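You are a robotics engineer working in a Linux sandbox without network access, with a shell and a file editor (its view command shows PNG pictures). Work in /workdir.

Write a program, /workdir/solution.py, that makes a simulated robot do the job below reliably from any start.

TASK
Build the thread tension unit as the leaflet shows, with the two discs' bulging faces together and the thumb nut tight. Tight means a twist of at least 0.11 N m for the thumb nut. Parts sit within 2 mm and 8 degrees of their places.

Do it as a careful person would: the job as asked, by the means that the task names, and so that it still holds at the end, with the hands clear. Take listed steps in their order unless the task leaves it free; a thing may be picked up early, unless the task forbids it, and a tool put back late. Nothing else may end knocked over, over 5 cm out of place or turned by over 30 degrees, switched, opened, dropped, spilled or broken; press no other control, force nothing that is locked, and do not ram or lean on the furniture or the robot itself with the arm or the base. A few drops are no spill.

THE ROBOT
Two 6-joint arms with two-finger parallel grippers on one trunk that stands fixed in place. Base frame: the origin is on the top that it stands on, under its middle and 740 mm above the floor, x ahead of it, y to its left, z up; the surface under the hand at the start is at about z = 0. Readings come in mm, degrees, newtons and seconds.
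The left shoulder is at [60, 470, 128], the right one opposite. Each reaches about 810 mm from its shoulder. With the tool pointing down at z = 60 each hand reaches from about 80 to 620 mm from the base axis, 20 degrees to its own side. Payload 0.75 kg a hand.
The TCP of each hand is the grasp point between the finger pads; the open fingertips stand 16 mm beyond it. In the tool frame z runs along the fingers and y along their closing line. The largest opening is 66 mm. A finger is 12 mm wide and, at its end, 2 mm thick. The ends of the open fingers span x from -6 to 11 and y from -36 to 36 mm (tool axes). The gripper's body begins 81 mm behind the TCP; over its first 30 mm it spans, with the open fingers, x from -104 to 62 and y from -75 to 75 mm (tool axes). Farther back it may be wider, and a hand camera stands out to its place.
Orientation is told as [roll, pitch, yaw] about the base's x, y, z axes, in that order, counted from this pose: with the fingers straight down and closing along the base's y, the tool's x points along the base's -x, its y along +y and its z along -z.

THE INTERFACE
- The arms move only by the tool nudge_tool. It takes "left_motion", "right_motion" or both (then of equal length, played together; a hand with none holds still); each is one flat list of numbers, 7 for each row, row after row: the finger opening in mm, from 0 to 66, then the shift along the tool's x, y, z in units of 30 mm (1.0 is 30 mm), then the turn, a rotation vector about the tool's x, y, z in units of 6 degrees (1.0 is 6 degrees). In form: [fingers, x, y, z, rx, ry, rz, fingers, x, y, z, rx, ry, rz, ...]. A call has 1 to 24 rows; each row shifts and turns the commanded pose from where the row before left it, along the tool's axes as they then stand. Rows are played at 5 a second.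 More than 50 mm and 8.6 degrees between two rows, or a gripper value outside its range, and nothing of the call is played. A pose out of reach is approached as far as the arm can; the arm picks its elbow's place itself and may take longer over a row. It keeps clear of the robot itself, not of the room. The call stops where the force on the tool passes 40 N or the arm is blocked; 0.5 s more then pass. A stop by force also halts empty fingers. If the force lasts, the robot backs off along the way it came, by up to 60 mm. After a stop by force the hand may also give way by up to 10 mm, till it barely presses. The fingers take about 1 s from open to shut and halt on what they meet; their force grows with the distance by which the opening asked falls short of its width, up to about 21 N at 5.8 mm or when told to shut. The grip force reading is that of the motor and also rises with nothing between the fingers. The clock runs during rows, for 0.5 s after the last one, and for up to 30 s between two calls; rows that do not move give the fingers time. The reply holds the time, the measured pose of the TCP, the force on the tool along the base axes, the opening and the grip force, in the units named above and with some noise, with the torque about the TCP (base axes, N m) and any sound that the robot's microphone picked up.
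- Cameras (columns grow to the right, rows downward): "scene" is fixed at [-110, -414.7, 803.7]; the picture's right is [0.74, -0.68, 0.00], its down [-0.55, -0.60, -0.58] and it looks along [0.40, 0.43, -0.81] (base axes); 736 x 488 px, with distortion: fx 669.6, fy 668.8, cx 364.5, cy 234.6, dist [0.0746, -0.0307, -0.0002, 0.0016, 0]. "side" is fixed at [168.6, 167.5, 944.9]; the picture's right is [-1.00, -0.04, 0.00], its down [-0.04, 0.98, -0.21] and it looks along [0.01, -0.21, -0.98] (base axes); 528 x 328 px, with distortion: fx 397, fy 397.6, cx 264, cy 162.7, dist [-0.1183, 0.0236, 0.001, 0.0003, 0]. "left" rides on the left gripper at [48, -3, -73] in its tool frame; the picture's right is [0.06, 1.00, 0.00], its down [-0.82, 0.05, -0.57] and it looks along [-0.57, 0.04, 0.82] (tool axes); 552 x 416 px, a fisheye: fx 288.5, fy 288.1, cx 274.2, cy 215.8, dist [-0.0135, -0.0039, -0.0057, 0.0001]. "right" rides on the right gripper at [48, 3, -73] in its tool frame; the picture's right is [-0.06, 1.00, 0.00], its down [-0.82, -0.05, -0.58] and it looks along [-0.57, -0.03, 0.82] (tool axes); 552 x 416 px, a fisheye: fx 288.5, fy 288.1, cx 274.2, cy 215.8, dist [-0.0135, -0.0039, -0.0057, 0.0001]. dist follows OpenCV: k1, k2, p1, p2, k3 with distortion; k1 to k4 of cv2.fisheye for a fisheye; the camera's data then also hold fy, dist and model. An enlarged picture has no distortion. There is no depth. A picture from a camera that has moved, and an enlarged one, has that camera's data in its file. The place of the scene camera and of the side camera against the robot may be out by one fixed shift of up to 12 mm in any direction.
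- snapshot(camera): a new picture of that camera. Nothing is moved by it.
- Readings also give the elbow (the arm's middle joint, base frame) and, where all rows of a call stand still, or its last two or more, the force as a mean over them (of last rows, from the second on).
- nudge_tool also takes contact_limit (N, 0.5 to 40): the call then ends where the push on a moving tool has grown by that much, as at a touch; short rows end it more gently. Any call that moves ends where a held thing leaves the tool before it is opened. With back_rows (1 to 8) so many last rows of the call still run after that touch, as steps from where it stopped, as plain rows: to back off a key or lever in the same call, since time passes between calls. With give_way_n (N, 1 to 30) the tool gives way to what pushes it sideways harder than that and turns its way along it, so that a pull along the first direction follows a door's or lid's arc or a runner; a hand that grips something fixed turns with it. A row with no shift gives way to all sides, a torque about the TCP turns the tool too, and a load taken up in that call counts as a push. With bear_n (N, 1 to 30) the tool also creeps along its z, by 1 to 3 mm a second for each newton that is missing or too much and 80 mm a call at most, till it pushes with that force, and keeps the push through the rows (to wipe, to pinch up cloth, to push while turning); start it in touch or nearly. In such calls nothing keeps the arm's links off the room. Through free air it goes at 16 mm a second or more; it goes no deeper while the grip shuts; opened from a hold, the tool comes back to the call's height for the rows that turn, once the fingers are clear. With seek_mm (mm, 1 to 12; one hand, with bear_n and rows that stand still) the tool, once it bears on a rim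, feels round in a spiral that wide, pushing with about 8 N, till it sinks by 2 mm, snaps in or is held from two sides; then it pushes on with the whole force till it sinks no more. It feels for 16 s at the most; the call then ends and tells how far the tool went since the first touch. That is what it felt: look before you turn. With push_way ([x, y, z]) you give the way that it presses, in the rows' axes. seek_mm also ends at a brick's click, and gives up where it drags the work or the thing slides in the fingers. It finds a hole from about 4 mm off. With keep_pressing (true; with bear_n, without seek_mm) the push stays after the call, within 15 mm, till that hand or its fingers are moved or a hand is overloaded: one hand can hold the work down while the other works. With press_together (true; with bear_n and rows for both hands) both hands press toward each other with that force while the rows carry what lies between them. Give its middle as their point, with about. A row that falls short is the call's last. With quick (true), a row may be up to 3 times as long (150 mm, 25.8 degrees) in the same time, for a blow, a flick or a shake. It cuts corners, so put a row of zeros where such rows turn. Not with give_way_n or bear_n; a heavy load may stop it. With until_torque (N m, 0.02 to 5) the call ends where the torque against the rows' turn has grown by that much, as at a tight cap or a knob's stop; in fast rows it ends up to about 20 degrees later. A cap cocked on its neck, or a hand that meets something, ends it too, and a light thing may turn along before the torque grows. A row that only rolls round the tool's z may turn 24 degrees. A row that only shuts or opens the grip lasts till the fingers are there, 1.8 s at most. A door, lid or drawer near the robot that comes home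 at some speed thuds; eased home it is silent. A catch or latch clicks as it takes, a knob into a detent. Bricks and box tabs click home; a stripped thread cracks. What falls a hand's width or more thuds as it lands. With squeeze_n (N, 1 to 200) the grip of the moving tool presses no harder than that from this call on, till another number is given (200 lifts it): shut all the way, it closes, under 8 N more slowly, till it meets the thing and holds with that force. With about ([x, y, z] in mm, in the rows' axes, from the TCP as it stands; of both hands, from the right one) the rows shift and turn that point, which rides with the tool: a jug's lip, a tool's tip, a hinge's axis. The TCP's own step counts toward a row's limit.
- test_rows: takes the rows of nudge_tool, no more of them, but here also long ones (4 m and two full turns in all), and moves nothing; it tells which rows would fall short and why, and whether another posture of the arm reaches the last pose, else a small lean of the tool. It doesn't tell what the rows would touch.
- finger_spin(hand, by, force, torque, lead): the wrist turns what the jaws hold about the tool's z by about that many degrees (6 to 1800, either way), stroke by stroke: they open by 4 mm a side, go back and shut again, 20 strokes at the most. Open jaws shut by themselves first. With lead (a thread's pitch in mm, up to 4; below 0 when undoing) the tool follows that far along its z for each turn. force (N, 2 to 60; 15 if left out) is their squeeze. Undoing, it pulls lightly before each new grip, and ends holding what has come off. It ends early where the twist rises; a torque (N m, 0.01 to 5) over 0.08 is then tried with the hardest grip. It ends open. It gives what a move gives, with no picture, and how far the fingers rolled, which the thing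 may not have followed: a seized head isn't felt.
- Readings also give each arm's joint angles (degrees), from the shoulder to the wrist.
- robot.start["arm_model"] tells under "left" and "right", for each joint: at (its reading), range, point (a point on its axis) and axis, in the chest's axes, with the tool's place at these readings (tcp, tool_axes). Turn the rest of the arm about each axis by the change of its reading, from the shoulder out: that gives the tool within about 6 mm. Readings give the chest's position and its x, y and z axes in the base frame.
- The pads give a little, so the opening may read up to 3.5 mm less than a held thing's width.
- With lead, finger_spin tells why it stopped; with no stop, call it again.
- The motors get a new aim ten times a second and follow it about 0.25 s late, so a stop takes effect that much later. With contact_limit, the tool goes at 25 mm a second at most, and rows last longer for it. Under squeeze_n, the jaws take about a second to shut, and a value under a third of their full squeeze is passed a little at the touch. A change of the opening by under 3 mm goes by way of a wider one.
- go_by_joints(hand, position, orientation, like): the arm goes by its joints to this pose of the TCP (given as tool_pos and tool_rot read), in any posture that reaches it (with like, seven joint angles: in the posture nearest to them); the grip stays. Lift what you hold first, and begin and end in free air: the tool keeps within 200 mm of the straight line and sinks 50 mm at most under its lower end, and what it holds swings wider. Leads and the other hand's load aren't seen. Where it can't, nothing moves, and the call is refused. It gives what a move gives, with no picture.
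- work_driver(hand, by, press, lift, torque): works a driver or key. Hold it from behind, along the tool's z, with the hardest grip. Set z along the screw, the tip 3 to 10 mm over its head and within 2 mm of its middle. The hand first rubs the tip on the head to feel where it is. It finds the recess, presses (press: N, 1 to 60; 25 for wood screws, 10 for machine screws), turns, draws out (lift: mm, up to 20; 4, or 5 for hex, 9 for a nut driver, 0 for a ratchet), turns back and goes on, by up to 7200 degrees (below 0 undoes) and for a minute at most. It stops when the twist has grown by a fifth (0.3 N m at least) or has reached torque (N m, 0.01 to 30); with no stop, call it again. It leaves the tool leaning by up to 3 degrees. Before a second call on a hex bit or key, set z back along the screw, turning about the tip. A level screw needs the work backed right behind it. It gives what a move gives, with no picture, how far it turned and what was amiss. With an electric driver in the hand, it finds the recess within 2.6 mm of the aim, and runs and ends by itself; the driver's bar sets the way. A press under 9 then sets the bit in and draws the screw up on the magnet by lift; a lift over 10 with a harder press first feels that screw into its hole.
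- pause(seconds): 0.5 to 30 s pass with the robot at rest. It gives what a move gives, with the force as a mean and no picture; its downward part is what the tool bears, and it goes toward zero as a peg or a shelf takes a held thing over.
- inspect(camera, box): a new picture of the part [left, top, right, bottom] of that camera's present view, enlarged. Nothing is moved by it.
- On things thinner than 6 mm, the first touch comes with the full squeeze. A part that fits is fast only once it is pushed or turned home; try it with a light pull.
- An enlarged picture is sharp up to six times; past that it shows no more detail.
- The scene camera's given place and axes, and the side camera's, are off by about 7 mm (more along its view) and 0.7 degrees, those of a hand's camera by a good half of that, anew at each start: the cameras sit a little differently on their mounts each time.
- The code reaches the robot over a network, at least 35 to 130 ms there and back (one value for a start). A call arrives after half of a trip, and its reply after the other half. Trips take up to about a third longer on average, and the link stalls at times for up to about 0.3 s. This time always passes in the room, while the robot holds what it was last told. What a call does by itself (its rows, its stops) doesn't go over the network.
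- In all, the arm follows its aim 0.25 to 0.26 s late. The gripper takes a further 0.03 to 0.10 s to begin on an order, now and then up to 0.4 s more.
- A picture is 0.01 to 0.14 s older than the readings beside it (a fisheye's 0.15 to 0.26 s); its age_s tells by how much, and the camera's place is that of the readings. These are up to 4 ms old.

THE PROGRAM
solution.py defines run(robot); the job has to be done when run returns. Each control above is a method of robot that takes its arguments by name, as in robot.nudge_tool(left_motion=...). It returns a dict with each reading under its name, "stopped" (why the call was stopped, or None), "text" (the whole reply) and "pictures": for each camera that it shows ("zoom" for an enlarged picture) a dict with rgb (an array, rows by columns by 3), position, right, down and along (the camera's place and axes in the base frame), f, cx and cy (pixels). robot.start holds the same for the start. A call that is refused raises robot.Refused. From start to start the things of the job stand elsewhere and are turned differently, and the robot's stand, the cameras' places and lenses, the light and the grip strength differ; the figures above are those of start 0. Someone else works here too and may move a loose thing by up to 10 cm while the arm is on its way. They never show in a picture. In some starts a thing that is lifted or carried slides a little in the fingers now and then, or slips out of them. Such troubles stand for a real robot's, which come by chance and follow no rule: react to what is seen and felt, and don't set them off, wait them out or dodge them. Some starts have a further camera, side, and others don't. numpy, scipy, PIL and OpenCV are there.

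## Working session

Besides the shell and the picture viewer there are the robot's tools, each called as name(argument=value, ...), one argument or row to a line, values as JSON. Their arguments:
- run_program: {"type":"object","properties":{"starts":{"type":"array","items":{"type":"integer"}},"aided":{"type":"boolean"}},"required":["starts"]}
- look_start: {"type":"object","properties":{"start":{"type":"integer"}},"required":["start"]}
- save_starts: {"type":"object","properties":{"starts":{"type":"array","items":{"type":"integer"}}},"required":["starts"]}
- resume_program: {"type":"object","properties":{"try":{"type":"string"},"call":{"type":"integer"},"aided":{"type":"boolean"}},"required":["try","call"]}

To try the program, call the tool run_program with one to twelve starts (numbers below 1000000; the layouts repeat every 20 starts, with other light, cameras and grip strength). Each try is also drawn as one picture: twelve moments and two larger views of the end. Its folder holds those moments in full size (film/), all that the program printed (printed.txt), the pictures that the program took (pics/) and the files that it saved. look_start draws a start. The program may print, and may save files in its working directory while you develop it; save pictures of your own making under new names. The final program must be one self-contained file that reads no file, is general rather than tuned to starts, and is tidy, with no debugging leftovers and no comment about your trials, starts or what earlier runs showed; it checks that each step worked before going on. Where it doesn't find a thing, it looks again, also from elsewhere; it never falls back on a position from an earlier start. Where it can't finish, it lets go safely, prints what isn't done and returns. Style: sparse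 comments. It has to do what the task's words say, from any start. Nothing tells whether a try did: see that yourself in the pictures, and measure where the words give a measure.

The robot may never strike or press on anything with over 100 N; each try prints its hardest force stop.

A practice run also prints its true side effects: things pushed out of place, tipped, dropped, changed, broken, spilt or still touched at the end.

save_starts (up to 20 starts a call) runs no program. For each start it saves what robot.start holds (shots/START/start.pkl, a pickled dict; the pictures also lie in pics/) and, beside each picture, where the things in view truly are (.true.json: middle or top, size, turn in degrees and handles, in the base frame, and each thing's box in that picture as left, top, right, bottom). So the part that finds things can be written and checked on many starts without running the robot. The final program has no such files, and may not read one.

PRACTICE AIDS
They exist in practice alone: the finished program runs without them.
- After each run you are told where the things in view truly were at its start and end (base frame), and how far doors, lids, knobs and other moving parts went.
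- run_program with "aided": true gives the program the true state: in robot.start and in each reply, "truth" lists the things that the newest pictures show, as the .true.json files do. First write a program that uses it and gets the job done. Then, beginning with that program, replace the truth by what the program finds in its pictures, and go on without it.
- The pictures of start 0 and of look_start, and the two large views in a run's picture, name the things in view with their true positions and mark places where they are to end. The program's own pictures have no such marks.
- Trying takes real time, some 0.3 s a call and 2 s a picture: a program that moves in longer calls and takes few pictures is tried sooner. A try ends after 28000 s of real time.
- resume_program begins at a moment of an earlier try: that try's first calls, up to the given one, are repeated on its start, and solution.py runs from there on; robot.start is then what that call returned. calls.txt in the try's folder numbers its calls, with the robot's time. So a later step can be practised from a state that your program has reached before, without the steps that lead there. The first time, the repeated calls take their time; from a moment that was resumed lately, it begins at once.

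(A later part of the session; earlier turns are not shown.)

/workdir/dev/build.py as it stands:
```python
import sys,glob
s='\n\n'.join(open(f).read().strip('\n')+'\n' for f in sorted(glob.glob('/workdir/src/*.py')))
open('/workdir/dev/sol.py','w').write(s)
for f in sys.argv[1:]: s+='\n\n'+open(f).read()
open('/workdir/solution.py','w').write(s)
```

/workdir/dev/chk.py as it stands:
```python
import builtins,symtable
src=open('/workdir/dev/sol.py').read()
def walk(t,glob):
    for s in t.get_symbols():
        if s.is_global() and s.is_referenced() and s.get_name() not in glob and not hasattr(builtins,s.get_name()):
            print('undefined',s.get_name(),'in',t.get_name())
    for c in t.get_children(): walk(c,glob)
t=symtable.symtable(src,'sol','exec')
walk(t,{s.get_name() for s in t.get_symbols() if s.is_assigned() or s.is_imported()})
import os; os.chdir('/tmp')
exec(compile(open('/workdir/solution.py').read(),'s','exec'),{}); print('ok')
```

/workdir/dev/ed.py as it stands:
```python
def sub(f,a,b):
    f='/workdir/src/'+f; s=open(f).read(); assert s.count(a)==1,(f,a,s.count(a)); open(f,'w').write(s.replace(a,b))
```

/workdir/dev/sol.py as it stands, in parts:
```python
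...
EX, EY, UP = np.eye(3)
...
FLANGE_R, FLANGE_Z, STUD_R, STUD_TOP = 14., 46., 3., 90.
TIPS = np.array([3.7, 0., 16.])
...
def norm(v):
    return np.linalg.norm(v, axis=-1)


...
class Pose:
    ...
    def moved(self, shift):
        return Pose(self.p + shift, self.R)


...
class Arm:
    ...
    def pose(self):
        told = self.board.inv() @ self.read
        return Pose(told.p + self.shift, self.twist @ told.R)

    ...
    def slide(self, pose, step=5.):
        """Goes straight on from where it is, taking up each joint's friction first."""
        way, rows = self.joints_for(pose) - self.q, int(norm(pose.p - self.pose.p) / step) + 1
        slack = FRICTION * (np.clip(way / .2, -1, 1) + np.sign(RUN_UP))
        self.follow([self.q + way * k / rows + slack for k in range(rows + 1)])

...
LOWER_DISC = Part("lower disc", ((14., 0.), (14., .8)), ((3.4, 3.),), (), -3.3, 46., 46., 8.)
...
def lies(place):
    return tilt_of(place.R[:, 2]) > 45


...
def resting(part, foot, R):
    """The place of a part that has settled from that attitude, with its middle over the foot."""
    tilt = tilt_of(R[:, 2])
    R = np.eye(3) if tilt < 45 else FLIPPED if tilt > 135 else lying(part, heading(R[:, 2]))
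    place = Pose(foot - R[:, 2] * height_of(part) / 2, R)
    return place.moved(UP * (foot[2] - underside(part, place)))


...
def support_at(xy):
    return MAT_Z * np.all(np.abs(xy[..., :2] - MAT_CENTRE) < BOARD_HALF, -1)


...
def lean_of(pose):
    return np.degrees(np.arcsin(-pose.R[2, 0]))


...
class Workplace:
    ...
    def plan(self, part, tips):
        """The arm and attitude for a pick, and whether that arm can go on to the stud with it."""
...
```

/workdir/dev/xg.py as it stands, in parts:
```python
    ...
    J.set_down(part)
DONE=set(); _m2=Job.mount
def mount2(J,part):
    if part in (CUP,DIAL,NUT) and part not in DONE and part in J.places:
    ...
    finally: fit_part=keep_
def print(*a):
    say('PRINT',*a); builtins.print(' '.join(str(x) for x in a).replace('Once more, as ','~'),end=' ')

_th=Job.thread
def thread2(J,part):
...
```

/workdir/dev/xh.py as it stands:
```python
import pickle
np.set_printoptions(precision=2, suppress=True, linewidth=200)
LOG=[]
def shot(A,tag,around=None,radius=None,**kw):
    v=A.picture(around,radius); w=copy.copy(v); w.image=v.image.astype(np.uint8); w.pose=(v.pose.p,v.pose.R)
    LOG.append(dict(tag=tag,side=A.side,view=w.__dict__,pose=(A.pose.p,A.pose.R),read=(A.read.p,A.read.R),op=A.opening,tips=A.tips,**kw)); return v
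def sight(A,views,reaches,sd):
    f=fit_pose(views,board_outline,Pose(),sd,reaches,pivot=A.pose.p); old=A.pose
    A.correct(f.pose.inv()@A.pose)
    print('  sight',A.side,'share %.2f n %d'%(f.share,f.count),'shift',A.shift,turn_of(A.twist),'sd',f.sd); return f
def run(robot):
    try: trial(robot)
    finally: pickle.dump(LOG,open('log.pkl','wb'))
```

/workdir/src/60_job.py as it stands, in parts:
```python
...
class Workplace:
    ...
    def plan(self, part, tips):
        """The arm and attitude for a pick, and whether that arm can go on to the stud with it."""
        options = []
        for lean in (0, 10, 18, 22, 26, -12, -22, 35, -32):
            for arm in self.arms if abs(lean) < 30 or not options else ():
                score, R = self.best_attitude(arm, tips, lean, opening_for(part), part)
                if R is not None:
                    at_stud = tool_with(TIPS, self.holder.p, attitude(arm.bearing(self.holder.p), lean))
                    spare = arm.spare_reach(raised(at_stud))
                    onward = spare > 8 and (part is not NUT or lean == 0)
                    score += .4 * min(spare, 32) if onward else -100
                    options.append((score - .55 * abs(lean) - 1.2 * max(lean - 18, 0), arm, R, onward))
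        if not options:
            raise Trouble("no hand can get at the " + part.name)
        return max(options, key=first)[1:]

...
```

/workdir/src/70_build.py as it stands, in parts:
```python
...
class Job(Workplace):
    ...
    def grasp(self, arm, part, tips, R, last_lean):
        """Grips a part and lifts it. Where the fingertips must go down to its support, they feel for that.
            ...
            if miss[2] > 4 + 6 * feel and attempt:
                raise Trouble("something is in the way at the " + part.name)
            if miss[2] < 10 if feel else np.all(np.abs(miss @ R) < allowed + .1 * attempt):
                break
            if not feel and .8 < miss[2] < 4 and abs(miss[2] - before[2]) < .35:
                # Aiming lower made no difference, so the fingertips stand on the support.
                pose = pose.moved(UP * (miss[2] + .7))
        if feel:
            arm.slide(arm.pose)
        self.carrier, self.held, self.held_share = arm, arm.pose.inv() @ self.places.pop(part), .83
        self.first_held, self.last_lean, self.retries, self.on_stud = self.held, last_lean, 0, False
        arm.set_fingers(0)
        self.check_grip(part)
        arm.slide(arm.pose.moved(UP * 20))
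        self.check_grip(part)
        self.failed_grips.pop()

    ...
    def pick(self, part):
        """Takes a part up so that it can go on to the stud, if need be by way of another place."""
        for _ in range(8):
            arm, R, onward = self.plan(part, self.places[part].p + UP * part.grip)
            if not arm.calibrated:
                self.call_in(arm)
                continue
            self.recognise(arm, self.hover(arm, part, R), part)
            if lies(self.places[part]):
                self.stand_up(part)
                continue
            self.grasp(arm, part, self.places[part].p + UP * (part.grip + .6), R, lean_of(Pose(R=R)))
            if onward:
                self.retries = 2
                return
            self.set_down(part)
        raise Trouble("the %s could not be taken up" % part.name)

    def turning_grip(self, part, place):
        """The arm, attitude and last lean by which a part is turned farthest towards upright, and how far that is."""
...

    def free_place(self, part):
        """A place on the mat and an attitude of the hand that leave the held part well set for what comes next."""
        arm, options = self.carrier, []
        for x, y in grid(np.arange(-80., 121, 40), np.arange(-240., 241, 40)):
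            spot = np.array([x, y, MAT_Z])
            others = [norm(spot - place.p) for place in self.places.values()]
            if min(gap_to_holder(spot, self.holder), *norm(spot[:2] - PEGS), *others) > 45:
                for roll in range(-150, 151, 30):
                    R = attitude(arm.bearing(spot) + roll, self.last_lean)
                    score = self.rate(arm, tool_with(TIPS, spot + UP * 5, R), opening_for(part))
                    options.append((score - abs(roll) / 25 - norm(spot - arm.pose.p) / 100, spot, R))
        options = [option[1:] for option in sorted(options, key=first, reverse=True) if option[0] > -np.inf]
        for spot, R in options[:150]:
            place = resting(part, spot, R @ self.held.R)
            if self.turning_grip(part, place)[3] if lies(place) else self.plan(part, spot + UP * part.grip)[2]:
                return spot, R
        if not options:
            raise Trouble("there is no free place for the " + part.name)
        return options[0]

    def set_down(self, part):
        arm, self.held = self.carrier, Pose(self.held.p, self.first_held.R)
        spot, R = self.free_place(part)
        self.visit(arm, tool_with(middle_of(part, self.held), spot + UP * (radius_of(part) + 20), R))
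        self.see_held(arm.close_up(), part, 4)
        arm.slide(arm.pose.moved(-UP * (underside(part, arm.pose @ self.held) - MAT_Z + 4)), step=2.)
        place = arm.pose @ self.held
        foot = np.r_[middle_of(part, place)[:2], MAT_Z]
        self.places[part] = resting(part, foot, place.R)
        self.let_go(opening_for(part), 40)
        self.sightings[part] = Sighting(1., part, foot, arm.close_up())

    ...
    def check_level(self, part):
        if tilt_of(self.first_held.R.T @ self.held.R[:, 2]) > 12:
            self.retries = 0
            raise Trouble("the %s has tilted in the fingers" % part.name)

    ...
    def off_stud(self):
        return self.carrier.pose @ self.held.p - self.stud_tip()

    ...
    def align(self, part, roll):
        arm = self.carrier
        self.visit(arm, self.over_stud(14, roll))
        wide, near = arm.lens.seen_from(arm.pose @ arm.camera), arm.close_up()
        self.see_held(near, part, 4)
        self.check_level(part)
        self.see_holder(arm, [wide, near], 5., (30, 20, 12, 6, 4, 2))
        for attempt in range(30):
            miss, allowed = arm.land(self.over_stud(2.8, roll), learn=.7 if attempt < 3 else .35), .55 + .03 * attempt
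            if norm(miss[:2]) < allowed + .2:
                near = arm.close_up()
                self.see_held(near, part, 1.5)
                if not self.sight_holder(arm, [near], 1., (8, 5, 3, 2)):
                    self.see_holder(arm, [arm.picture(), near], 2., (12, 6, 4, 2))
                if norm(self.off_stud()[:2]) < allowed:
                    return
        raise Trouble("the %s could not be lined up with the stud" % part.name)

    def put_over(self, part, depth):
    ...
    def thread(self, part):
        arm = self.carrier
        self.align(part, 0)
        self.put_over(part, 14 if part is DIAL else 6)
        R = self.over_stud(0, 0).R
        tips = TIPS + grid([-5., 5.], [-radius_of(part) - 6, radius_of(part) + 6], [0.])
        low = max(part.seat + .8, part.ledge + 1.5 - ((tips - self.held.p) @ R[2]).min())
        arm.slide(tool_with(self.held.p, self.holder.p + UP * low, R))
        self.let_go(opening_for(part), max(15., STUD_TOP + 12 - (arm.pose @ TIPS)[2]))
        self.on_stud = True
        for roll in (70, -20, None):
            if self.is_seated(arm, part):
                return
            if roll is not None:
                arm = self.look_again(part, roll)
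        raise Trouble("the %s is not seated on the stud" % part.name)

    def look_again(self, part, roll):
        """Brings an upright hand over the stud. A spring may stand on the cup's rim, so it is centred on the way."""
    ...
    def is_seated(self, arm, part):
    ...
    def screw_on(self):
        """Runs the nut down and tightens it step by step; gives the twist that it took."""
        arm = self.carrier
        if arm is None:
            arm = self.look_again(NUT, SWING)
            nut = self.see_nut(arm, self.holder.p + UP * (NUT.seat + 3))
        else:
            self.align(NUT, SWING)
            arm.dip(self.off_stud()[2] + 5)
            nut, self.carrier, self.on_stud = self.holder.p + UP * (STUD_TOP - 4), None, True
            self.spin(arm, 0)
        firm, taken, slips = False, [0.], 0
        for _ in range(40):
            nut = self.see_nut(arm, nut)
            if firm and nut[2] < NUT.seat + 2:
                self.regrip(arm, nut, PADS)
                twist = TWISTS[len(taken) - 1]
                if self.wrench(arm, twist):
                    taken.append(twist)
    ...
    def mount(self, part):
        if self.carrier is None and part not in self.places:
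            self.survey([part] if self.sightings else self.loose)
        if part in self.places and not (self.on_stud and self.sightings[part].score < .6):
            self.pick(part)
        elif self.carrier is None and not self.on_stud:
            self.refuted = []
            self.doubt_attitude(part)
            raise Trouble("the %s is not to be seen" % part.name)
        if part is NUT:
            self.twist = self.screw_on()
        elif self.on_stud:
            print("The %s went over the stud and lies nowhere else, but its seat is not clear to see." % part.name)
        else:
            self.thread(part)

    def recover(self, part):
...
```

```bash
cd /workdir && grep -n -A32 "PRINT Once more, as R" runs/042_start27/trace.txt | cut -c1-170 | tail -22; grep -n -B14 "left the tool" runs/042_start27/trace.txt | cut -c1-190 | head -24; grep -n -B16 "left the tool" runs/042_start25/trace.txt | cut -c1-190 | head -24
```

```text
35-    slide miss [-0.5 -1.3  1.5] op 42.5
36-== lower disc t 77.9 call 76 at [   3.29 -235.11   11.  ]
37-   plan right roll -4 lean 18 True room 23
38-  > hover call 76 t 78
39-    land [-0.04 -0.4   1.14]
40-    sight 0.36 n80 shift [11.47 10.93 -2.86] [-1.47  0.29  2.52] sd [1.57 0.77 1.33 0.17 0.32 0.27]
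41-  > recognise call 79 t 82
42-    fit#54 recognise 0.87 at [   1.82 -235.53    9.12] d [ 1.8   1.09 -1.88] tilt 0.3
43-   settled tilt 0 yaw 0 true [([322.0, -166.0, 13.0], -100.0, 0), ([260.0, 195.0, 21.0], -90.0, 180)]
44-  > grasp call 79 t 82
45-    land [0.52 2.85 4.8 ]
46-    slide miss [-0.  -0.1  0.2] op 50.3
47-    slide miss [-1.1 -0.5  0.4] op 26.3
48-  > thread call 83 t 90
49-  > align call 83 t 90
50-    STOP nudge_tool stopped in row 10 (right hand): the held thing left the tool; the commanded pose is now the measured one
51-PRINT Once more, as the right arm was stopped (the held thing left the tool).
52-  > recover call 84 t 92
53-    slide miss [-2.5  -3.5   3.38] op 42.2
54-== lower disc t 95.1 call 86 at [0. 0. 0.]
55-  > survey call 86 t 95
56-   found [ 0.64 -0.47] {'lower disc': ([-3.0, -239.0, 11.0], 0.99), 'upper disc': ([-58.0, 127.0, 19.0], 0.93), 'thumb nut': ([-174.0, -71.0, -0.0], 0.98), 'spring cup
36-== lower disc t 77.9 call 76 at [   3.29 -235.11   11.  ]
37-   plan right roll -4 lean 18 True room 23
38-  > hover call 76 t 78
39-    land [-0.04 -0.4   1.14]
40-    sight 0.36 n80 shift [11.47 10.93 -2.86] [-1.47  0.29  2.52] sd [1.57 0.77 1.33 0.17 0.32 0.27]
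41-  > recognise call 79 t 82
42-    fit#54 recognise 0.87 at [   1.82 -235.53    9.12] d [ 1.8   1.09 -1.88] tilt 0.3
43-   settled tilt 0 yaw 0 true [([322.0, -166.0, 13.0], -100.0, 0), ([260.0, 195.0, 21.0], -90.0, 180)]
44-  > grasp call 79 t 82
45-    land [0.52 2.85 4.8 ]
46-    slide miss [-0.  -0.1  0.2] op 50.3
47-    slide miss [-1.1 -0.5  0.4] op 26.3
48-  > thread call 83 t 90
49-  > align call 83 t 90
50:    STOP nudge_tool stopped in row 10 (right hand): the held thing left the tool; the commanded pose is now the measured one
51:PRINT Once more, as the right arm was stopped (the held thing left the tool).
295-    slide miss [1.62 1.78 3.78] op 17.0
296-    slide miss [-0.22 -1.3   1.5 ] op 32.0
297-== stop washer t 400.4 call 288 at [   1.83 -238.14   11.  ]
298-   plan right roll -6 lean -0 True room 30
299-  > hover call 288 t 400
300-    land [1.11 0.11 1.33]
301-    sight 0.37 n76 shift [-4.94 -0.7  -0.53] [-1.53  0.88  3.47] sd [1.82 0.7  1.31 0.19 0.39 0.26]
302-  > recognise call 291 t 404
303-    fit#154 recognise 0.79 at [   1.21 -237.63   10.87] d [ 0.26 -0.66 -0.13] tilt 0.0
304-   settled tilt 0 yaw 0 true [([271.0, -219.0, 12.0], -84.0, 0)]
305-  > grasp call 291 t 404
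306-    land [-1.24  2.65  4.02]
307-    slide miss [-0.3  0.   0.3] op 40.0
308-    slide miss [-1.11 -0.69  1.  ] op 16.8
309-  > thread call 295 t 412
310-  > align call 295 t 412
311:    STOP nudge_tool stopped in row 15 (right hand): the held thing left the tool; the commanded pose is now the measured one
312:PRINT Once more, as the right arm was stopped (the held thing left the tool).
```

```bash
cd /workdir && cat > dev/t52.py <<'E'
import glob,re,numpy as np
for f in sorted(glob.glob('runs/03[789]_*/trace.txt')+glob.glob('runs/02[456]_*/trace.txt')+glob.glob('runs/04[12]_*/trace.txt')):
    part=None; a0=None; out={}
    for l in open(f):
        if l.startswith('== '): part=l[3:].split(' t ')[0]
        if '> grasp' in l: a0=None
        m=re.search(r'held .* axis \[\s*(\S+)\s+(\S+)\s*\]',l)
        if m:
            a=np.array([float(m[1]),float(m[2])])
            if a0 is None: a0=np.array([np.sin(np.radians(lean))*-1,0]) if abs(lean)<30 else a
            d=np.degrees(np.linalg.norm(a-a0))
            if d>9: out[part]=max(out.get(part,0),round(d))
        m=re.search(r'plan .* lean (\S+)',l)
        if m: lean=float(m[1])
    if out: print(f[5:-10],out)
E
python3 dev/t52.py; grep -h -A12 "PRINT Once more, as R" runs/042_start2[58]/trace.txt runs/042_start32/trace.txt | grep -c . ; for s in 25 28 32; do grep -A45 "PRINT Once more, as R" runs/042_start$s/trace.txt | grep -A5 "> grasp" | grep -E "land|slide" | cut -c1-60 | paste - - - ; grep -A55 "PRINT Once more, as R" runs/042_start$s/trace.txt | grep -A4 "> align" | grep held | cut -c1-60; done
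```

```text
024_start40 {'thumb nut': 10}
024_start47 {'spring': 52}
024_start48 {'stop washer': 13}
024_start55 {'lower disc': 13}
037_start127 {'spring': 54}
039_start147 {'spring': 55}
041_start21 {'upper disc': 47, 'spring cup': 45, 'stop washer': 29, 'dial': 48}
041_start23 {'upper disc': 36, 'spring cup': 45, 'dial': 29, 'thumb nut': 57}
041_start25 {'upper disc': 49, 'spring cup': 50, 'spring': 17, 'stop washer': 29, 'dial': 49}
041_start28 {'upper disc': 50, 'spring cup': 50, 'dial': 36}
041_start32 {'upper disc': 50, 'stop washer': 47, 'dial': 49, 'thumb nut': 28}
041_start34 {'lower disc': 30}
042_start25 {'upper disc': 31, 'spring cup': 39}
042_start28 {'upper disc': 31, 'spring cup': 48, 'stop washer': 31, 'dial': 57, 'thumb nut': 49}
042_start32 {'upper disc': 31, 'stop washer': 50, 'dial': 56, 'thumb nut': 49}
125
    land [-0.22  2.07  4.24]	    slide miss [-0.71 -0.59  0.3 ] op 49.6	    slide miss [-0.82 -1.59  0.9 ] op 26.6
    land [ 1.35 -2.22  4.08]	    slide miss [-1.39  0.82  0.5 ] op 49.6	    slide miss [-1.09  1.11 -0.9 ] op 26.8
    land [-1.24  2.65  4.02]	    slide miss [-0.3  0.   0.3] op 40.0	    slide miss [-1.11 -0.69  1.  ] op 16.8
    land [0.38 1.74 6.93]	    slide miss [-0.01 -0.7   0.  ] op 40.0	    slide miss [-0.52 -1.59 -1.2 ] op 16.6
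    held [-0.07 -0.12  0.87] axis [-0.01  0.  ] true ([271.0
    held [0.23 0.04 0.28] axis [0.   0.01] true ([271.0, 18.
    STOP nudge_tool stopped in row 15 (right hand): the held
PRINT Once more, as the right arm was stopped (the held thin
    land [1.23 2.05 4.81]	    slide miss [-0.2 -1.   0.1] op 50.6	    slide miss [ 0.  -0.4  0.4] op 26.6
    land [ 2.51 -3.43  4.39]	    slide miss [0. 0. 0.] op 50.6	    slide miss [0.8 0.5 0. ] op 26.6
    land [0.5  2.22 4.35]	    slide miss [-0.6 -1.   0.4] op 39.8	    slide miss [-1.1 -0.4  2.1] op 16.6
    held [ 1.29 -0.08  0.73] axis [-0.01 -0.  ] true ([272.0
    held [ 1.84 -0.01  0.49] axis [-0.01 -0.01] true ([271.0
    land [0.75 2.24 4.61]	    slide miss [ 0.1 -0.   0. ] op 50.8	    slide miss [-0.7 -1.3  1. ] op 26.3
    land [ 1.74 -1.64  3.65]	    slide miss [-0.  -0.1  0. ] op 50.4	    slide miss [-0.7  0.4  1.8] op 26.6
    land [0.71 2.82 4.14]	    slide miss [-0.3 -0.6  0. ] op 40.0	    slide miss [-0.7 -0.7  2. ] op 16.6
    held [ 0.8  -0.18  1.51] axis [-0.18 -0.  ] true ([222.0
    held [ 1.85  0.16 -0.25] axis [-0. -0.] true ([222.0, 68
```

```bash
cd /workdir/dev && cat > e60.py <<'E'
from ed import sub
sub('60_job.py','''        options = []
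        for lean in (0, 10, 18, 22, 26, -12, -22, 35, -32):
            for arm in self.arms if abs(lean) < 30 or not options else ():''','''        # A thin part that lies flat is only caught well by upright fingers.
        options, most = [], 0 if tips[2] < support_at(tips) else 30
        for lean in (0, 10, 18, 22, 26, -12, -22, 35, -32):
            for arm in self.arms if abs(lean) <= most or not options else ():''')
sub('70_build.py','''            arm.slide(arm.pose)
''','''            arm.slide(arm.pose.moved(-UP))
''')
sub('70_build.py','options[:150]','options[:400]')
E
cat ed.py; python3 e60.py; cd .. && python3 - <<'E'
s=open('dev/xg.py').read()
open('dev/xh.py','w').write(s[s.index('def print(*a)'):].replace("_th=Job.thread","DONE=set()\n_th=Job.thread"))
E
grep -n "most" src/60_job.py; python3 dev/build.py dev/xj.py dev/xh.py && python3 dev/chk.py
```

```text
def sub(f,a,b):
    f='/workdir/src/'+f; s=open(f).read(); assert s.count(a)==1,(f,a,s.count(a)); open(f,'w').write(s.replace(a,b))
61:        options, most = [], 0 if tips[2] < support_at(tips) else 30
63:            for arm in self.arms if abs(lean) <= most or not options else ():
ok
```

run_program(
  starts=[21,34,27,25,20],
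)

```text
start 21: the program ran to its end; ended at 254 s after 200 calls; force stops 0; side effects: none; picture: runs/043_start21/film.png
truly, at the start (base frame, mm): tension disc middle [270.0, -125.0, 21.0], turned -90.0 degrees; tension disc middle [260.0, 195.0, 21.0], turned -90.0 degrees; spring cup middle [325.0, -50.0, 21.0], turned -90.0 degrees; beehive spring middle [404.0, 120.0, 20.0], turned 88.0 degrees; stop washer middle [370.0, -135.0, 20.0], turned -90.0 degrees; numbered dial middle [316.0, 190.0, 18.0], turned -23.0 degrees; thumb nut middle [469.0, -133.0, 18.0], turned 126.0 degrees; tension stud holder middle [320.0, 70.0, 51.0], turned -90.0 degrees; tension unit job board middle [345.0, 70.0, 13.0], turned -90.0 degrees; tension unit leaflet middle [617.0, 100.0, 133.0], turned -91.0 degrees
truly, at the end (base frame, mm): tension disc middle [448.0, -8.0, 13.0], turned -96.0 degrees; tension disc middle [260.0, 195.0, 21.0], turned -90.0 degrees; spring cup middle [325.0, -50.0, 21.0], turned -90.0 degrees; beehive spring middle [404.0, 120.0, 20.0], turned 88.0 degrees; stop washer middle [370.0, -135.0, 20.0], turned -90.0 degrees; numbered dial middle [316.0, 190.0, 18.0], turned -23.0 degrees; thumb nut middle [469.0, -133.0, 18.0], turned 126.0 degrees; white mailer left inner wall middle [183.0, -666.0, 2.0], turned to 0.0 degrees (shut 90.0, open 0.0); white mailer left wall top middle [183.0, -695.0, 2.0], turned to 0.0 degrees (shut 90.0, open 0.0); white mailer left back ear middle [262.0, -731.0, 2.0], turned to 0.0 degrees (shut 90.0, open 0.0); white mailer left lid wing middle [343.0, -744.0, 2.0], turned to 0.0 degrees (shut 90.0, open 0.0); white mailer left outer wall middle [183.0, -725.0, 2.0], turned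 to -0.0 degrees (shut 90.0, open 0.0); white mailer left front ear middle [104.0, -732.0, 2.0], turned to -0.0 degrees (shut 90.0, open 0.0); white mailer lid middle [342.0, -835.0, 2.0], turned to -0.0 degrees (shut 90.0, open 0.0); white mailer back wall middle [263.0, -835.0, 2.0], turned to -0.0 degrees (shut 90.0, open 0.0); white mailer tuck flap middle [417.0, -835.0, 2.0], turned to -0.0 degrees (shut 90.0, open 0.0)
truly, parts that move: white mailer left inner wall turns from 90 (shut) to 0 (open) degrees: 0 at the start, 0 to 0 on the way, 0 at the end; white mailer left wall top turns from 90 (shut) to 0 (open) degrees: 0 at the start, 0 to 0 on the way, 0 at the end; white mailer left back ear turns from 90 (shut) to 0 (open) degrees: 0 at the start, 0 to 0 on the way, 0 at the end; white mailer left lid wing turns from 90 (shut) to 0 (open) degrees: 0 at the start, 0 to 0 on the way, 0 at the end; white mailer left outer wall turns from 90 (shut) to 0 (open) degrees: -0 at the start, -0 to -0 on the way, -0 at the end; white mailer lid turns from 90 (shut) to 0 (open) degrees: -0 at the start, -0 to -0 on the way, -0 at the end; white mailer back wall turns from 90 (shut) to 0 (open) degrees: -0 at the start, -0 to -0 on the way, -0 at the end; white mailer tuck flap turns from 90 (shut) to 0 (open) degrees: -0 at the start, -0 to -0 on the way, -0 at the end
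~R. ~the lower disc is not in the fingers. ~the lower disc is not in the fingers. ~the lower disc is not in the fingers. ~the lower disc is not in the fingers. ~the lower disc is not in the fingers. ~the lower disc is not in the fingers. Stopped, as the lower disc is not in the fingers. Not done: fitting the lower disc, fitting the upper disc, fitting the spring cup, fitting the spring, fitting the stop washer, fitting the dial, fitting the thumb nut. left 7 pics 122 t 254 real 451

start 34: the program ran to its end; ended at 774 s after 450 calls; force stops 0; side effects: none; picture: runs/043_start34/film.png
truly, at the start (base frame, mm): tension disc middle [270.0, -125.0, 21.0], turned -90.0 degrees; tension disc middle [260.0, 195.0, 21.0], turned -90.0 degrees; spring cup middle [325.0, -50.0, 21.0], turned -90.0 degrees; beehive spring middle [229.0, 71.0, 20.0], turned 169.0 degrees; stop washer middle [370.0, -135.0, 20.0], turned -90.0 degrees; numbered dial middle [200.0, 144.0, 18.0], turned 140.0 degrees; thumb nut middle [426.0, -70.0, 18.0], turned 64.0 degrees; tension stud holder middle [320.0, 70.0, 51.0], turned -90.0 degrees; tension unit job board middle [345.0, 70.0, 13.0], turned -90.0 degrees; tension unit leaflet middle [609.0, 134.0, 133.0], turned -90.0 degrees
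truly, at the end (base frame, mm): tension disc middle [319.0, 71.0, 48.0], turned -68.0 degrees; tension disc middle [319.0, 71.0, 50.0], turned -105.0 degrees; spring cup middle [319.0, 72.0, 56.0], turned -88.0 degrees; beehive spring middle [319.0, 71.0, 63.0], turned 178.0 degrees; stop washer middle [319.0, 71.0, 73.0], turned -100.0 degrees; numbered dial middle [319.0, 71.0, 73.0], turned 133.0 degrees; thumb nut middle [319.0, 71.0, 86.0], turned 49.0 degrees; white mailer left inner wall middle [183.0, -666.0, 2.0], turned to 0.0 degrees (shut 90.0, open 0.0); white mailer left back ear middle [262.0, -731.0, 2.0], turned to 0.0 degrees (shut 90.0, open 0.0); white mailer left wall top middle [183.0, -695.0, 2.0], turned to 0.0 degrees (shut 90.0, open 0.0); white mailer left lid wing middle [343.0, -744.0, 2.0], turned to 0.0 degrees (shut 90.0, open 0.0); white mailer left outer wall middle [183.0, -725.0, 2.0], turned to -0.0 degrees (shut 90.0, open 0.0); white mailer left front ear middle [104.0, -732.0, 2.0], turned to -0.0 degrees (shut 90.0, open 0.0); white mailer lid middle [342.0, -835.0, 2.0], turned to -0.0 degrees (shut 90.0, open 0.0); white mailer back wall middle [263.0, -835.0, 2.0], turned to -0.0 degrees (shut 90.0, open 0.0); white mailer tuck flap middle [417.0, -835.0, 2.0], turned to -0.0 degrees (shut 90.0, open 0.0)
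truly, parts that move: white mailer left inner wall turns from 90 (shut) to 0 (open) degrees: 0 at the start, 0 to 0 on the way, 0 at the end; white mailer left wall top turns from 90 (shut) to 0 (open) degrees: 0 at the start, 0 to 0 on the way, 0 at the end; white mailer left back ear turns from 90 (shut) to 0 (open) degrees: 0 at the start, 0 to 0 on the way, 0 at the end; white mailer left lid wing turns from 90 (shut) to 0 (open) degrees: 0 at the start, 0 to 0 on the way, 0 at the end; white mailer left outer wall turns from 90 (shut) to 0 (open) degrees: -0 at the start, -0 to -0 on the way, -0 at the end; white mailer lid turns from 90 (shut) to 0 (open) degrees: -0 at the start, -0 to -0 on the way, -0 at the end; white mailer back wall turns from 90 (shut) to 0 (open) degrees: -0 at the start, -0 to -0 on the way, -0 at the end; white mailer tuck flap turns from 90 (shut) to 0 (open) degrees: -0 at the start, -0 to -0 on the way, -0 at the end
~R. ~the lower disc is not in the fingers. ~the lower disc is not in the fingers. ~the lower disc is not in the fingers. ~the lower disc is not in the fingers. ~R. ~R. The unit is built, and the thumb nut took a twist of 0.140 N m. left 0 pics 172 t 774 real 1371

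start 27: the program ran to its end; ended at 615 s after 385 calls; force stops 0; side effects: none; picture: runs/043_start27/film.png
truly, at the start (base frame, mm): tension disc middle [270.0, -125.0, 21.0], turned -90.0 degrees; tension disc middle [260.0, 195.0, 21.0], turned -90.0 degrees; spring cup middle [325.0, -50.0, 21.0], turned -90.0 degrees; beehive spring middle [162.0, 229.0, 7.0], turned 100.0 degrees; stop washer middle [370.0, -135.0, 20.0], turned -90.0 degrees; numbered dial middle [430.0, -24.0, 18.0], turned -92.0 degrees; thumb nut middle [145.0, 0.0, 7.0], turned 63.0 degrees; tension stud holder middle [320.0, 70.0, 51.0], turned -90.0 degrees; tension unit job board middle [345.0, 70.0, 13.0], turned -90.0 degrees; tension unit leaflet middle [619.0, 60.0, 133.0], turned -89.0 degrees
truly, at the end (base frame, mm): tension disc middle [319.0, 72.0, 48.0], turned -159.0 degrees; tension disc middle [319.0, 72.0, 50.0], turned -102.0 degrees; spring cup middle [319.0, 72.0, 56.0], turned -85.0 degrees; beehive spring middle [318.0, 72.0, 63.0], turned -160.0 degrees; stop washer middle [319.0, 72.0, 73.0], turned -124.0 degrees; numbered dial middle [319.0, 72.0, 73.0], turned -77.0 degrees; thumb nut middle [319.0, 72.0, 86.0], turned -149.0 degrees; white mailer left inner wall middle [183.0, -666.0, 2.0], turned to 0.0 degrees (shut 90.0, open 0.0); white mailer left wall top middle [183.0, -695.0, 2.0], turned to 0.0 degrees (shut 90.0, open 0.0); white mailer left back ear middle [262.0, -731.0, 2.0], turned to 0.0 degrees (shut 90.0, open 0.0); white mailer left lid wing middle [343.0, -744.0, 2.0], turned to 0.0 degrees (shut 90.0, open 0.0); white mailer left outer wall middle [183.0, -725.0, 2.0], turned to -0.0 degrees (shut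 90.0, open 0.0); white mailer left front ear middle [104.0, -732.0, 2.0], turned to -0.0 degrees (shut 90.0, open 0.0); white mailer lid middle [342.0, -835.0, 2.0], turned to -0.0 degrees (shut 90.0, open 0.0); white mailer back wall middle [263.0, -835.0, 2.0], turned to -0.0 degrees (shut 90.0, open 0.0); white mailer tuck flap middle [417.0, -835.0, 2.0], turned to -0.0 degrees (shut 90.0, open 0.0)
truly, parts that move: white mailer left inner wall turns from 90 (shut) to 0 (open) degrees: 0 at the start, 0 to 0 on the way, 0 at the end; white mailer left wall top turns from 90 (shut) to 0 (open) degrees: 0 at the start, 0 to 0 on the way, 0 at the end; white mailer left back ear turns from 90 (shut) to 0 (open) degrees: 0 at the start, 0 to 0 on the way, 0 at the end; white mailer left lid wing turns from 90 (shut) to 0 (open) degrees: 0 at the start, 0 to 0 on the way, 0 at the end; white mailer left outer wall turns from 90 (shut) to 0 (open) degrees: -0 at the start, -0 to -0 on the way, -0 at the end; white mailer lid turns from 90 (shut) to 0 (open) degrees: -0 at the start, -0 to -0 on the way, -0 at the end; white mailer back wall turns from 90 (shut) to 0 (open) degrees: -0 at the start, -0 to -0 on the way, -0 at the end; white mailer tuck flap turns from 90 (shut) to 0 (open) degrees: -0 at the start, -0 to -0 on the way, -0 at the end
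~R. ~R. ~R. ~the stop washer is not where it was seen. The unit is built, and the thumb nut took a twist of 0.160 N m. left 0 pics 158 t 615 real 1082

start 25: the program ran to its end; ended at 705 s after 778 calls; force stops 0; side effects: none; picture: runs/043_start25/film.png
truly, at the start (base frame, mm): tension disc middle [220.0, -175.0, 21.0], turned -90.0 degrees; tension disc middle [210.0, 145.0, 21.0], turned -90.0 degrees; spring cup middle [275.0, -100.0, 21.0], turned -90.0 degrees; beehive spring middle [368.0, 8.0, 20.0], turned -154.0 degrees; stop washer middle [320.0, -185.0, 20.0], turned -90.0 degrees; numbered dial middle [403.0, 111.0, 18.0], turned 1.0 degrees; thumb nut middle [221.0, 216.0, 18.0], turned -156.0 degrees; tension stud holder middle [270.0, 20.0, 51.0], turned -90.0 degrees; tension unit job board middle [295.0, 20.0, 13.0], turned -90.0 degrees; tension unit leaflet middle [571.0, 18.0, 133.0], turned -90.0 degrees
truly, at the end (base frame, mm): tension disc middle [270.0, 20.0, 48.0], turned -80.0 degrees; tension disc middle [270.0, 20.0, 51.0], turned -96.0 degrees; spring cup middle [275.0, -100.0, 21.0], turned -90.0 degrees; beehive spring middle [368.0, 8.0, 20.0], turned -154.0 degrees; stop washer middle [320.0, -185.0, 20.0], turned -90.0 degrees; numbered dial middle [403.0, 111.0, 18.0], turned 0.0 degrees; thumb nut middle [221.0, 216.0, 18.0], turned -156.0 degrees; white mailer left inner wall middle [133.0, -716.0, 2.0], turned to 0.0 degrees (shut 90.0, open 0.0); white mailer left lid wing middle [293.0, -794.0, 2.0], turned to 0.0 degrees (shut 90.0, open 0.0); white mailer left back ear middle [212.0, -782.0, 2.0], turned to 0.0 degrees (shut 90.0, open 0.0); white mailer left wall top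 middle [133.0, -745.0, 2.0], turned to 0.0 degrees (shut 90.0, open 0.0); white mailer left outer wall middle [133.0, -775.0, 2.0], turned to -0.0 degrees (shut 90.0, open 0.0)
truly, parts that move: white mailer left inner wall turns from 90 (shut) to 0 (open) degrees: 0 at the start, 0 to 0 on the way, 0 at the end; white mailer left lid wing turns from 90 (shut) to 0 (open) degrees: 0 at the start, 0 to 0 on the way, 0 at the end; white mailer left back ear turns from 90 (shut) to 0 (open) degrees: 0 at the start, 0 to 0 on the way, 0 at the end; white mailer left outer wall turns from 90 (shut) to 0 (open) degrees: -0 at the start, -0 to -0 on the way, -0 at the end; white mailer left wall top turns from 90 (shut) to 0 (open) degrees: 0 at the start, 0 to 0 on the way, 0 at the end
~R. ~R. ~the upper disc is not in the fingers. ~the upper disc is not where it was seen. ~the upper disc is not where it was seen. ~the upper disc is not where it was seen. ~the upper disc is not where it was seen. ~the upper disc is not where it was seen. Stopped, as the upper disc is not where it was seen. Not done: fitting the upper disc, fitting the spring cup, fitting the spring, fitting the stop washer, fitting the dial, fitting the thumb nut. left 6 pics 611 t 705 real 1513

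start 20: the program ran to its end; ended at 718 s after 429 calls; force stops 0; side effects: none; picture: runs/043_start20/film.png
truly, at the start (base frame, mm): tension disc middle [170.0, -175.0, 21.0], turned -90.0 degrees; tension disc middle [160.0, 145.0, 21.0], turned -90.0 degrees; spring cup middle [225.0, -100.0, 21.0], turned -90.0 degrees; beehive spring middle [74.0, 76.0, 9.0], turned -148.0 degrees; stop washer middle [270.0, -185.0, 20.0], turned -90.0 degrees; numbered dial middle [299.0, 223.0, 18.0], turned 26.0 degrees; thumb nut middle [314.0, 161.0, 18.0], turned 36.0 degrees; tension unit leaflet middle [515.0, 20.0, 133.0], turned -90.0 degrees; tension stud holder middle [220.0, 20.0, 51.0], turned -90.0 degrees; tension unit job board middle [245.0, 20.0, 13.0], turned -90.0 degrees
truly, at the end (base frame, mm): tension disc middle [218.0, 21.0, 48.0], turned -149.0 degrees; tension disc middle [219.0, 21.0, 50.0], turned -84.0 degrees; spring cup middle [218.0, 21.0, 56.0], turned -87.0 degrees; beehive spring middle [218.0, 20.0, 63.0], turned 110.0 degrees; stop washer middle [218.0, 21.0, 73.0], turned -103.0 degrees; numbered dial middle [218.0, 21.0, 73.0], turned -9.0 degrees; thumb nut middle [218.0, 21.0, 86.0], turned 138.0 degrees; white mailer left lid wing middle [243.0, -794.0, 2.0], turned to 0.0 degrees (shut 90.0, open 0.0); white mailer left inner wall middle [83.0, -716.0, 2.0], turned to 0.0 degrees (shut 90.0, open 0.0); white mailer left back ear middle [162.0, -782.0, 2.0], turned to 0.0 degrees (shut 90.0, open 0.0)
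truly, parts that move: white mailer left lid wing turns from 90 (shut) to 0 (open) degrees: 0 at the start, 0 to 0 on the way, 0 at the end; white mailer left inner wall turns from 90 (shut) to 0 (open) degrees: 0 at the start, 0 to 0 on the way, 0 at the end; white mailer left back ear turns from 90 (shut) to 0 (open) degrees: 0 at the start, 0 to 0 on the way, 0 at the end; white mailer left wall top turns from 90 (shut) to 0 (open) degrees: 0 at the start, 0 to 0 on the way, 0 at the end
~R. ~the right arm was stopped (the held thing left the tool). ~the lower disc is not where it was seen. ~the right arm was stopped (the held thing left the tool). ~R. ~R. The unit is built, and the thumb nut took a twist of 0.150 N m. left 0 pics 171 t 718 real 1244
```

```bash
cd /workdir; for s in 21 34 20; do echo == $s; grep -E "plan|> grasp|PRINT|STOP" -A0 runs/043_start$s/trace.txt >/dev/null; awk '/^== upper/{exit} /   plan/{p=$0} /> grasp/{print p; n=4} n>0{n--; if($0!~/> grasp/) print}' runs/043_start$s/trace.txt | cut -c1-70 | tr -s ' ' | tr '\n' '|' | sed 's/| plan/\n/g' | cut -c1-200; echo; done; grep -n -B14 -A12 "upper disc is not in the fingers" runs/043_start25/trace.txt | cut -c1-200 | head -44
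```

```text
== 21
 plan right roll 2 lean 18 True room 50| land [ 0.69 -0.52 1.19]| land [0.58 0.58 0.39]| slide miss [ 0.21 -1.1 -0.1 ] op 26.2
 right roll -5 lean 18 True room 26| land [0.63 1.6 5.29]| slide miss [0. 0. 0.9] op 50.6|PRINT Once more, as the lower disc is not in the fingers.
 right roll 25 lean 18 True room 37| land [-0.12 1.28 5.38]| slide miss [0.1 0. 0.9] op 50.2|PRINT Once more, as the lower disc is not in the fingers.
 left roll -9 lean 18 True room 21| land [ 2.67 -0.93 5.5 ]| slide miss [ 0.51 -0.9 1.5 ] op 49.9|PRINT Once more, as the lower disc is not in the fingers.
 right roll -35 lean 18 True room 21| land [0.04 0.43 5.11]| slide miss [-0.1 -0. 0.9] op 50.2|PRINT Once more, as the lower disc is not in the fingers.
 left roll 20 lean 18 True room 16| land [ 1.43 -1.75 5.68]| slide miss [0.6 0.21 1.1 ] op 50.2|PRINT Once more, as the lower disc is not in the fingers.
 right roll -5 lean 18 True room 23| land [1.87 0.76 5. ]| slide miss [ 0.3 -0.4 1.3] op 49.9|PRINT Once more, as the lower disc is not in the fingers.
 left roll -10 lean 18 True room 24| land [-0.86 0.14 5.31]| slide miss [-0.3 0.3 1. ] op 50.6|PRINT Stopped, as the lower disc is not in the fingers.|

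== 34
 plan right roll 2 lean 18 True room 51| land [ 0.82 0.5 -0.03]| slide miss [-0.61 -1.19 0.3 ] op 26.6|PRINT Once more, as R.
 right roll -6 lean 18 True room 27| land [0.75 0.67 5.57]| slide miss [0.31 0.7 1.6 ] op 49.6|PRINT Once more, as the lower disc is not in the fingers.
 left roll -10 lean 18 True room 21| land [ 1.17 -1.98 6.29]| slide miss [ 0.99 -0.91 2.9 ] op 50.0|PRINT Once more, as the lower disc is not in the fingers.
 right roll 24 lean 18 True room 33| land [0.77 2. 6.27]| slide miss [-0.81 -0.59 1.2 ] op 50.4|PRINT Once more, as the lower disc is not in the fingers.
 right roll -36 lean 18 True room 18| land [0.04 1.59 5.63]| slide miss [0.3 0.3 1.1] op 49.8|PRINT Once more, as the lower disc is not in the fingers.
 left roll -40 lean 18 True room 29| land [-0.22 -2.4 5.7 ]| slide miss [ 0.2 -0.3 1. ] op 50.3| slide miss [-0.5 0.3 -7. ] op 26.4|

== 20
 plan right roll 5 lean -0 True room 47| land [0.06 0.13 0.17]| slide miss [ 0.01 -1. 0.1 ] op 26.5|PRINT Once more, as R.
 right roll 3 lean -0 True room 24| land [0.61 2.45 4.33]| slide miss [0.1 0.1 1.1] op 50.4| slide miss [0. 0. 0.3] op 26.4
 right roll 10 lean -0 True room 22| land [-0.05 3.21 4.33]| slide miss [0. 0. 1.1] op 50.0| slide miss [-0.1 -0. -1.4] op 26.4
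 right roll 23 lean -0 True room 14| land [-0.4 0.31 -1.11]| land [-0.29 -0.09 -0.91]| land [-0.1 0.11 0.39]|

109-    land [ 0.42 -0.67  1.78]
110-    land [ 0.22 -0.57  1.28]
111-    fit#39 align 0.85 at [ 0.18 -0.62 94.11] d [-0.04  0.04  0.06] tilt 0.4
112-    held [ 1.97 -0.23 -0.96] axis [-0.    0.11] true None holder [] off [ 0.18 -0.62  4.1 ]
113-    holder True [1.32 0.38] 0.2 z 0.17 [-1.05 -1.61  4.09]
114-    land [0.49 0.34 0.39]
115-    fit#40 align 0.86 at [ 0.49  0.35 93.19] d [ 0.   -0.01 -0.01] tilt 0.1
116-    held [ 1.97 -0.23 -0.95] axis [-0.    0.11] true None holder [] off [0.49 0.35 3.19]
117-    holder True [1.35 0.36] 0.2 z 0.15 [-1.07 -1.6   4.09]
118-    land [ 0.36 -0.61  0.86]
119-    fit#41 align 0.86 at [ 0.38 -0.65 93.65] d [0. 0. 0.] tilt 0.1
120-    held [ 1.97 -0.22 -0.95] axis [-0.    0.11] true None holder [] off [ 0.38 -0.65  3.65]
121-    holder True [1.45 0.2 ] 0.2 z 0.13 [-1.08 -1.59  4.09]
122-    dip 9.6 tips [-2.6  -2.47 84.27]
123:PRINT Once more, as the upper disc is not in the fingers.
124-  > recover call 98 t 151
125-    slide miss [-0.99  1.11 -2.61] op 41.8
126-== upper disc t 154.8 call 100 at [0. 0. 0.]
127-  > survey call 100 t 155
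128-    land [-1.31 -0.74  1.91]
129-    sight 0.48 n129 shift [-12.98  -3.88   0.58] [-0.97 -1.79  4.15] sd [0.64 0.99 0.56 0.11 0.18 0.13]
130-    land [-0.29  0.05 -1.49]
131-    sight 0.37 n127 shift [-12.91  -1.25   0.62] [-0.35 -1.94  4.11] sd [1.25 0.62 1.   0.2  0.34 0.14]
132-    land [ 0.64  0.26 -0.03]
133-    sight 0.76 n266 shift [-14.2   -6.35  -0.27] [-1.43 -1.51  4.02] sd [0.39 0.51 0.93 0.09 0.16 0.06]
134-    land [0.3  1.8  0.07]
135-    sight 0.36 n74 shift [-12.15   0.05  -0.72] [-0.05 -2.01  4.26] sd [1.29 1.31 0.97 0.27 0.39 0.17]
```

```bash
cd /workdir/dev && cat > e61.py <<'E'
from ed import sub
f='70_build.py'
sub(f,'''            self.grasp(arm, part, self.places[part].p + UP * (part.grip + .6), R, lean_of(Pose(R=R)))
            if onward:
                self.retries = 2
''','''            tips = self.places[part].p + UP * (part.grip + .6)
            if tips[2] < support_at(tips):
                # Only the lower corners of leaning fingers get down to a flat part.
                tips = tips + R[:, 0] * np.clip(20 * R[2, 0], -4, 4)
            self.grasp(arm, part, tips, R, lean_of(Pose(R=R)))
            if onward:
                self.retries = 3
''')
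sub(f,'''    def free_place(self, part):''','''    def is_handy(self, part, place):
        """Whether a part at that place can be turned farther up, or be taken on to the stud in a good grip."""
        if lies(place):
            return bool(self.turning_grip(part, place)[3])
        _, R, onward = self.plan(part, place.p + UP * part.grip)
        return onward and (part.grip > 0 or abs(lean_of(Pose(R=R))) < 1)

    def free_place(self, part):''')
sub(f,'''            place = resting(part, spot, R @ self.held.R)
            if self.turning_grip(part, place)[3] if lies(place) else self.plan(part, spot + UP * part.grip)[2]:
''','''            if self.is_handy(part, resting(part, spot, R @ self.held.R)):
''')
sub(f,'''        arm, self.held = self.carrier, Pose(self.held.p, self.first_held.R)
''','''        arm, self.held, self.on_stud = self.carrier, Pose(self.held.p, self.first_held.R), False
''')
sub(f,'self.held.R[:, 2]) > 12:','self.held.R[:, 2]) > 16:')
sub(f,'''                if norm(self.off_stud()[:2]) < allowed:
                    return
''','''                if norm(self.off_stud()[:2]) < allowed:
                    self.on_stud = True
                    return
''')
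sub(f,'''(arm.pose @ TIPS)[2]))
        self.on_stud = True
''','''(arm.pose @ TIPS)[2]))
''')
sub(f,'''            nut, self.carrier, self.on_stud = self.holder.p + UP * (STUD_TOP - 4), None, True
''','''            nut, self.carrier = self.holder.p + UP * (STUD_TOP - 4), None
''')
sub(f,'''        elif self.on_stud:
            print("The %s went over the stud and lies nowhere else, but its seat is not clear to see." % part.name)
        else:
            self.thread(part)
''','''        elif self.carrier is not None:
            self.thread(part)
        elif not self.is_seated(self.look_again(part, 30), part):
            print("The %s was last over the stud and lies nowhere else, but its seat is not clear to see." % part.name)
''')
E
python3 e61.py; cd .. && sed -i 's/on_stud/at_stud/g' src/70_build.py && grep -n "at_stud" src/*.py | cut -c1-130; cat >> dev/xh.py <<'E'
_ih=Job.is_handy
def handy(J,part,place):
    if part is LOWER_DISC and not lies(place): return J.plan(part,place.p+UP*part.grip)[2]
    return _ih(J,part,place)
Job.is_handy=handy
E
python3 dev/build.py dev/xj.py dev/xh.py && python3 dev/chk.py
```

```text
src/60_job.py:66:                    at_stud = tool_with(TIPS, self.holder.p, attitude(arm.bearing(self.holder.p), lean))
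src/60_job.py:67:                    spare = arm.spare_reach(raised(at_stud))
src/70_build.py:20:        self.misses, self.at_stud, self.twist = 0, False, 0.
src/70_build.py:85:        self.first_held, self.last_lean, self.retries, self.at_stud = self.held, last_lean, 0, False
src/70_build.py:182:        arm, self.held, self.at_stud = self.carrier, Pose(self.held.p, self.first_held.R), False
src/70_build.py:254:                    self.at_stud = True
src/70_build.py:388:        if part in self.places and not (self.at_stud and self.sightings[part].score < .6):
src/70_build.py:390:        elif self.carrier is None and not self.at_stud:
src/70_build.py:420:            self.misses, self.at_stud = 0, False
ok
```

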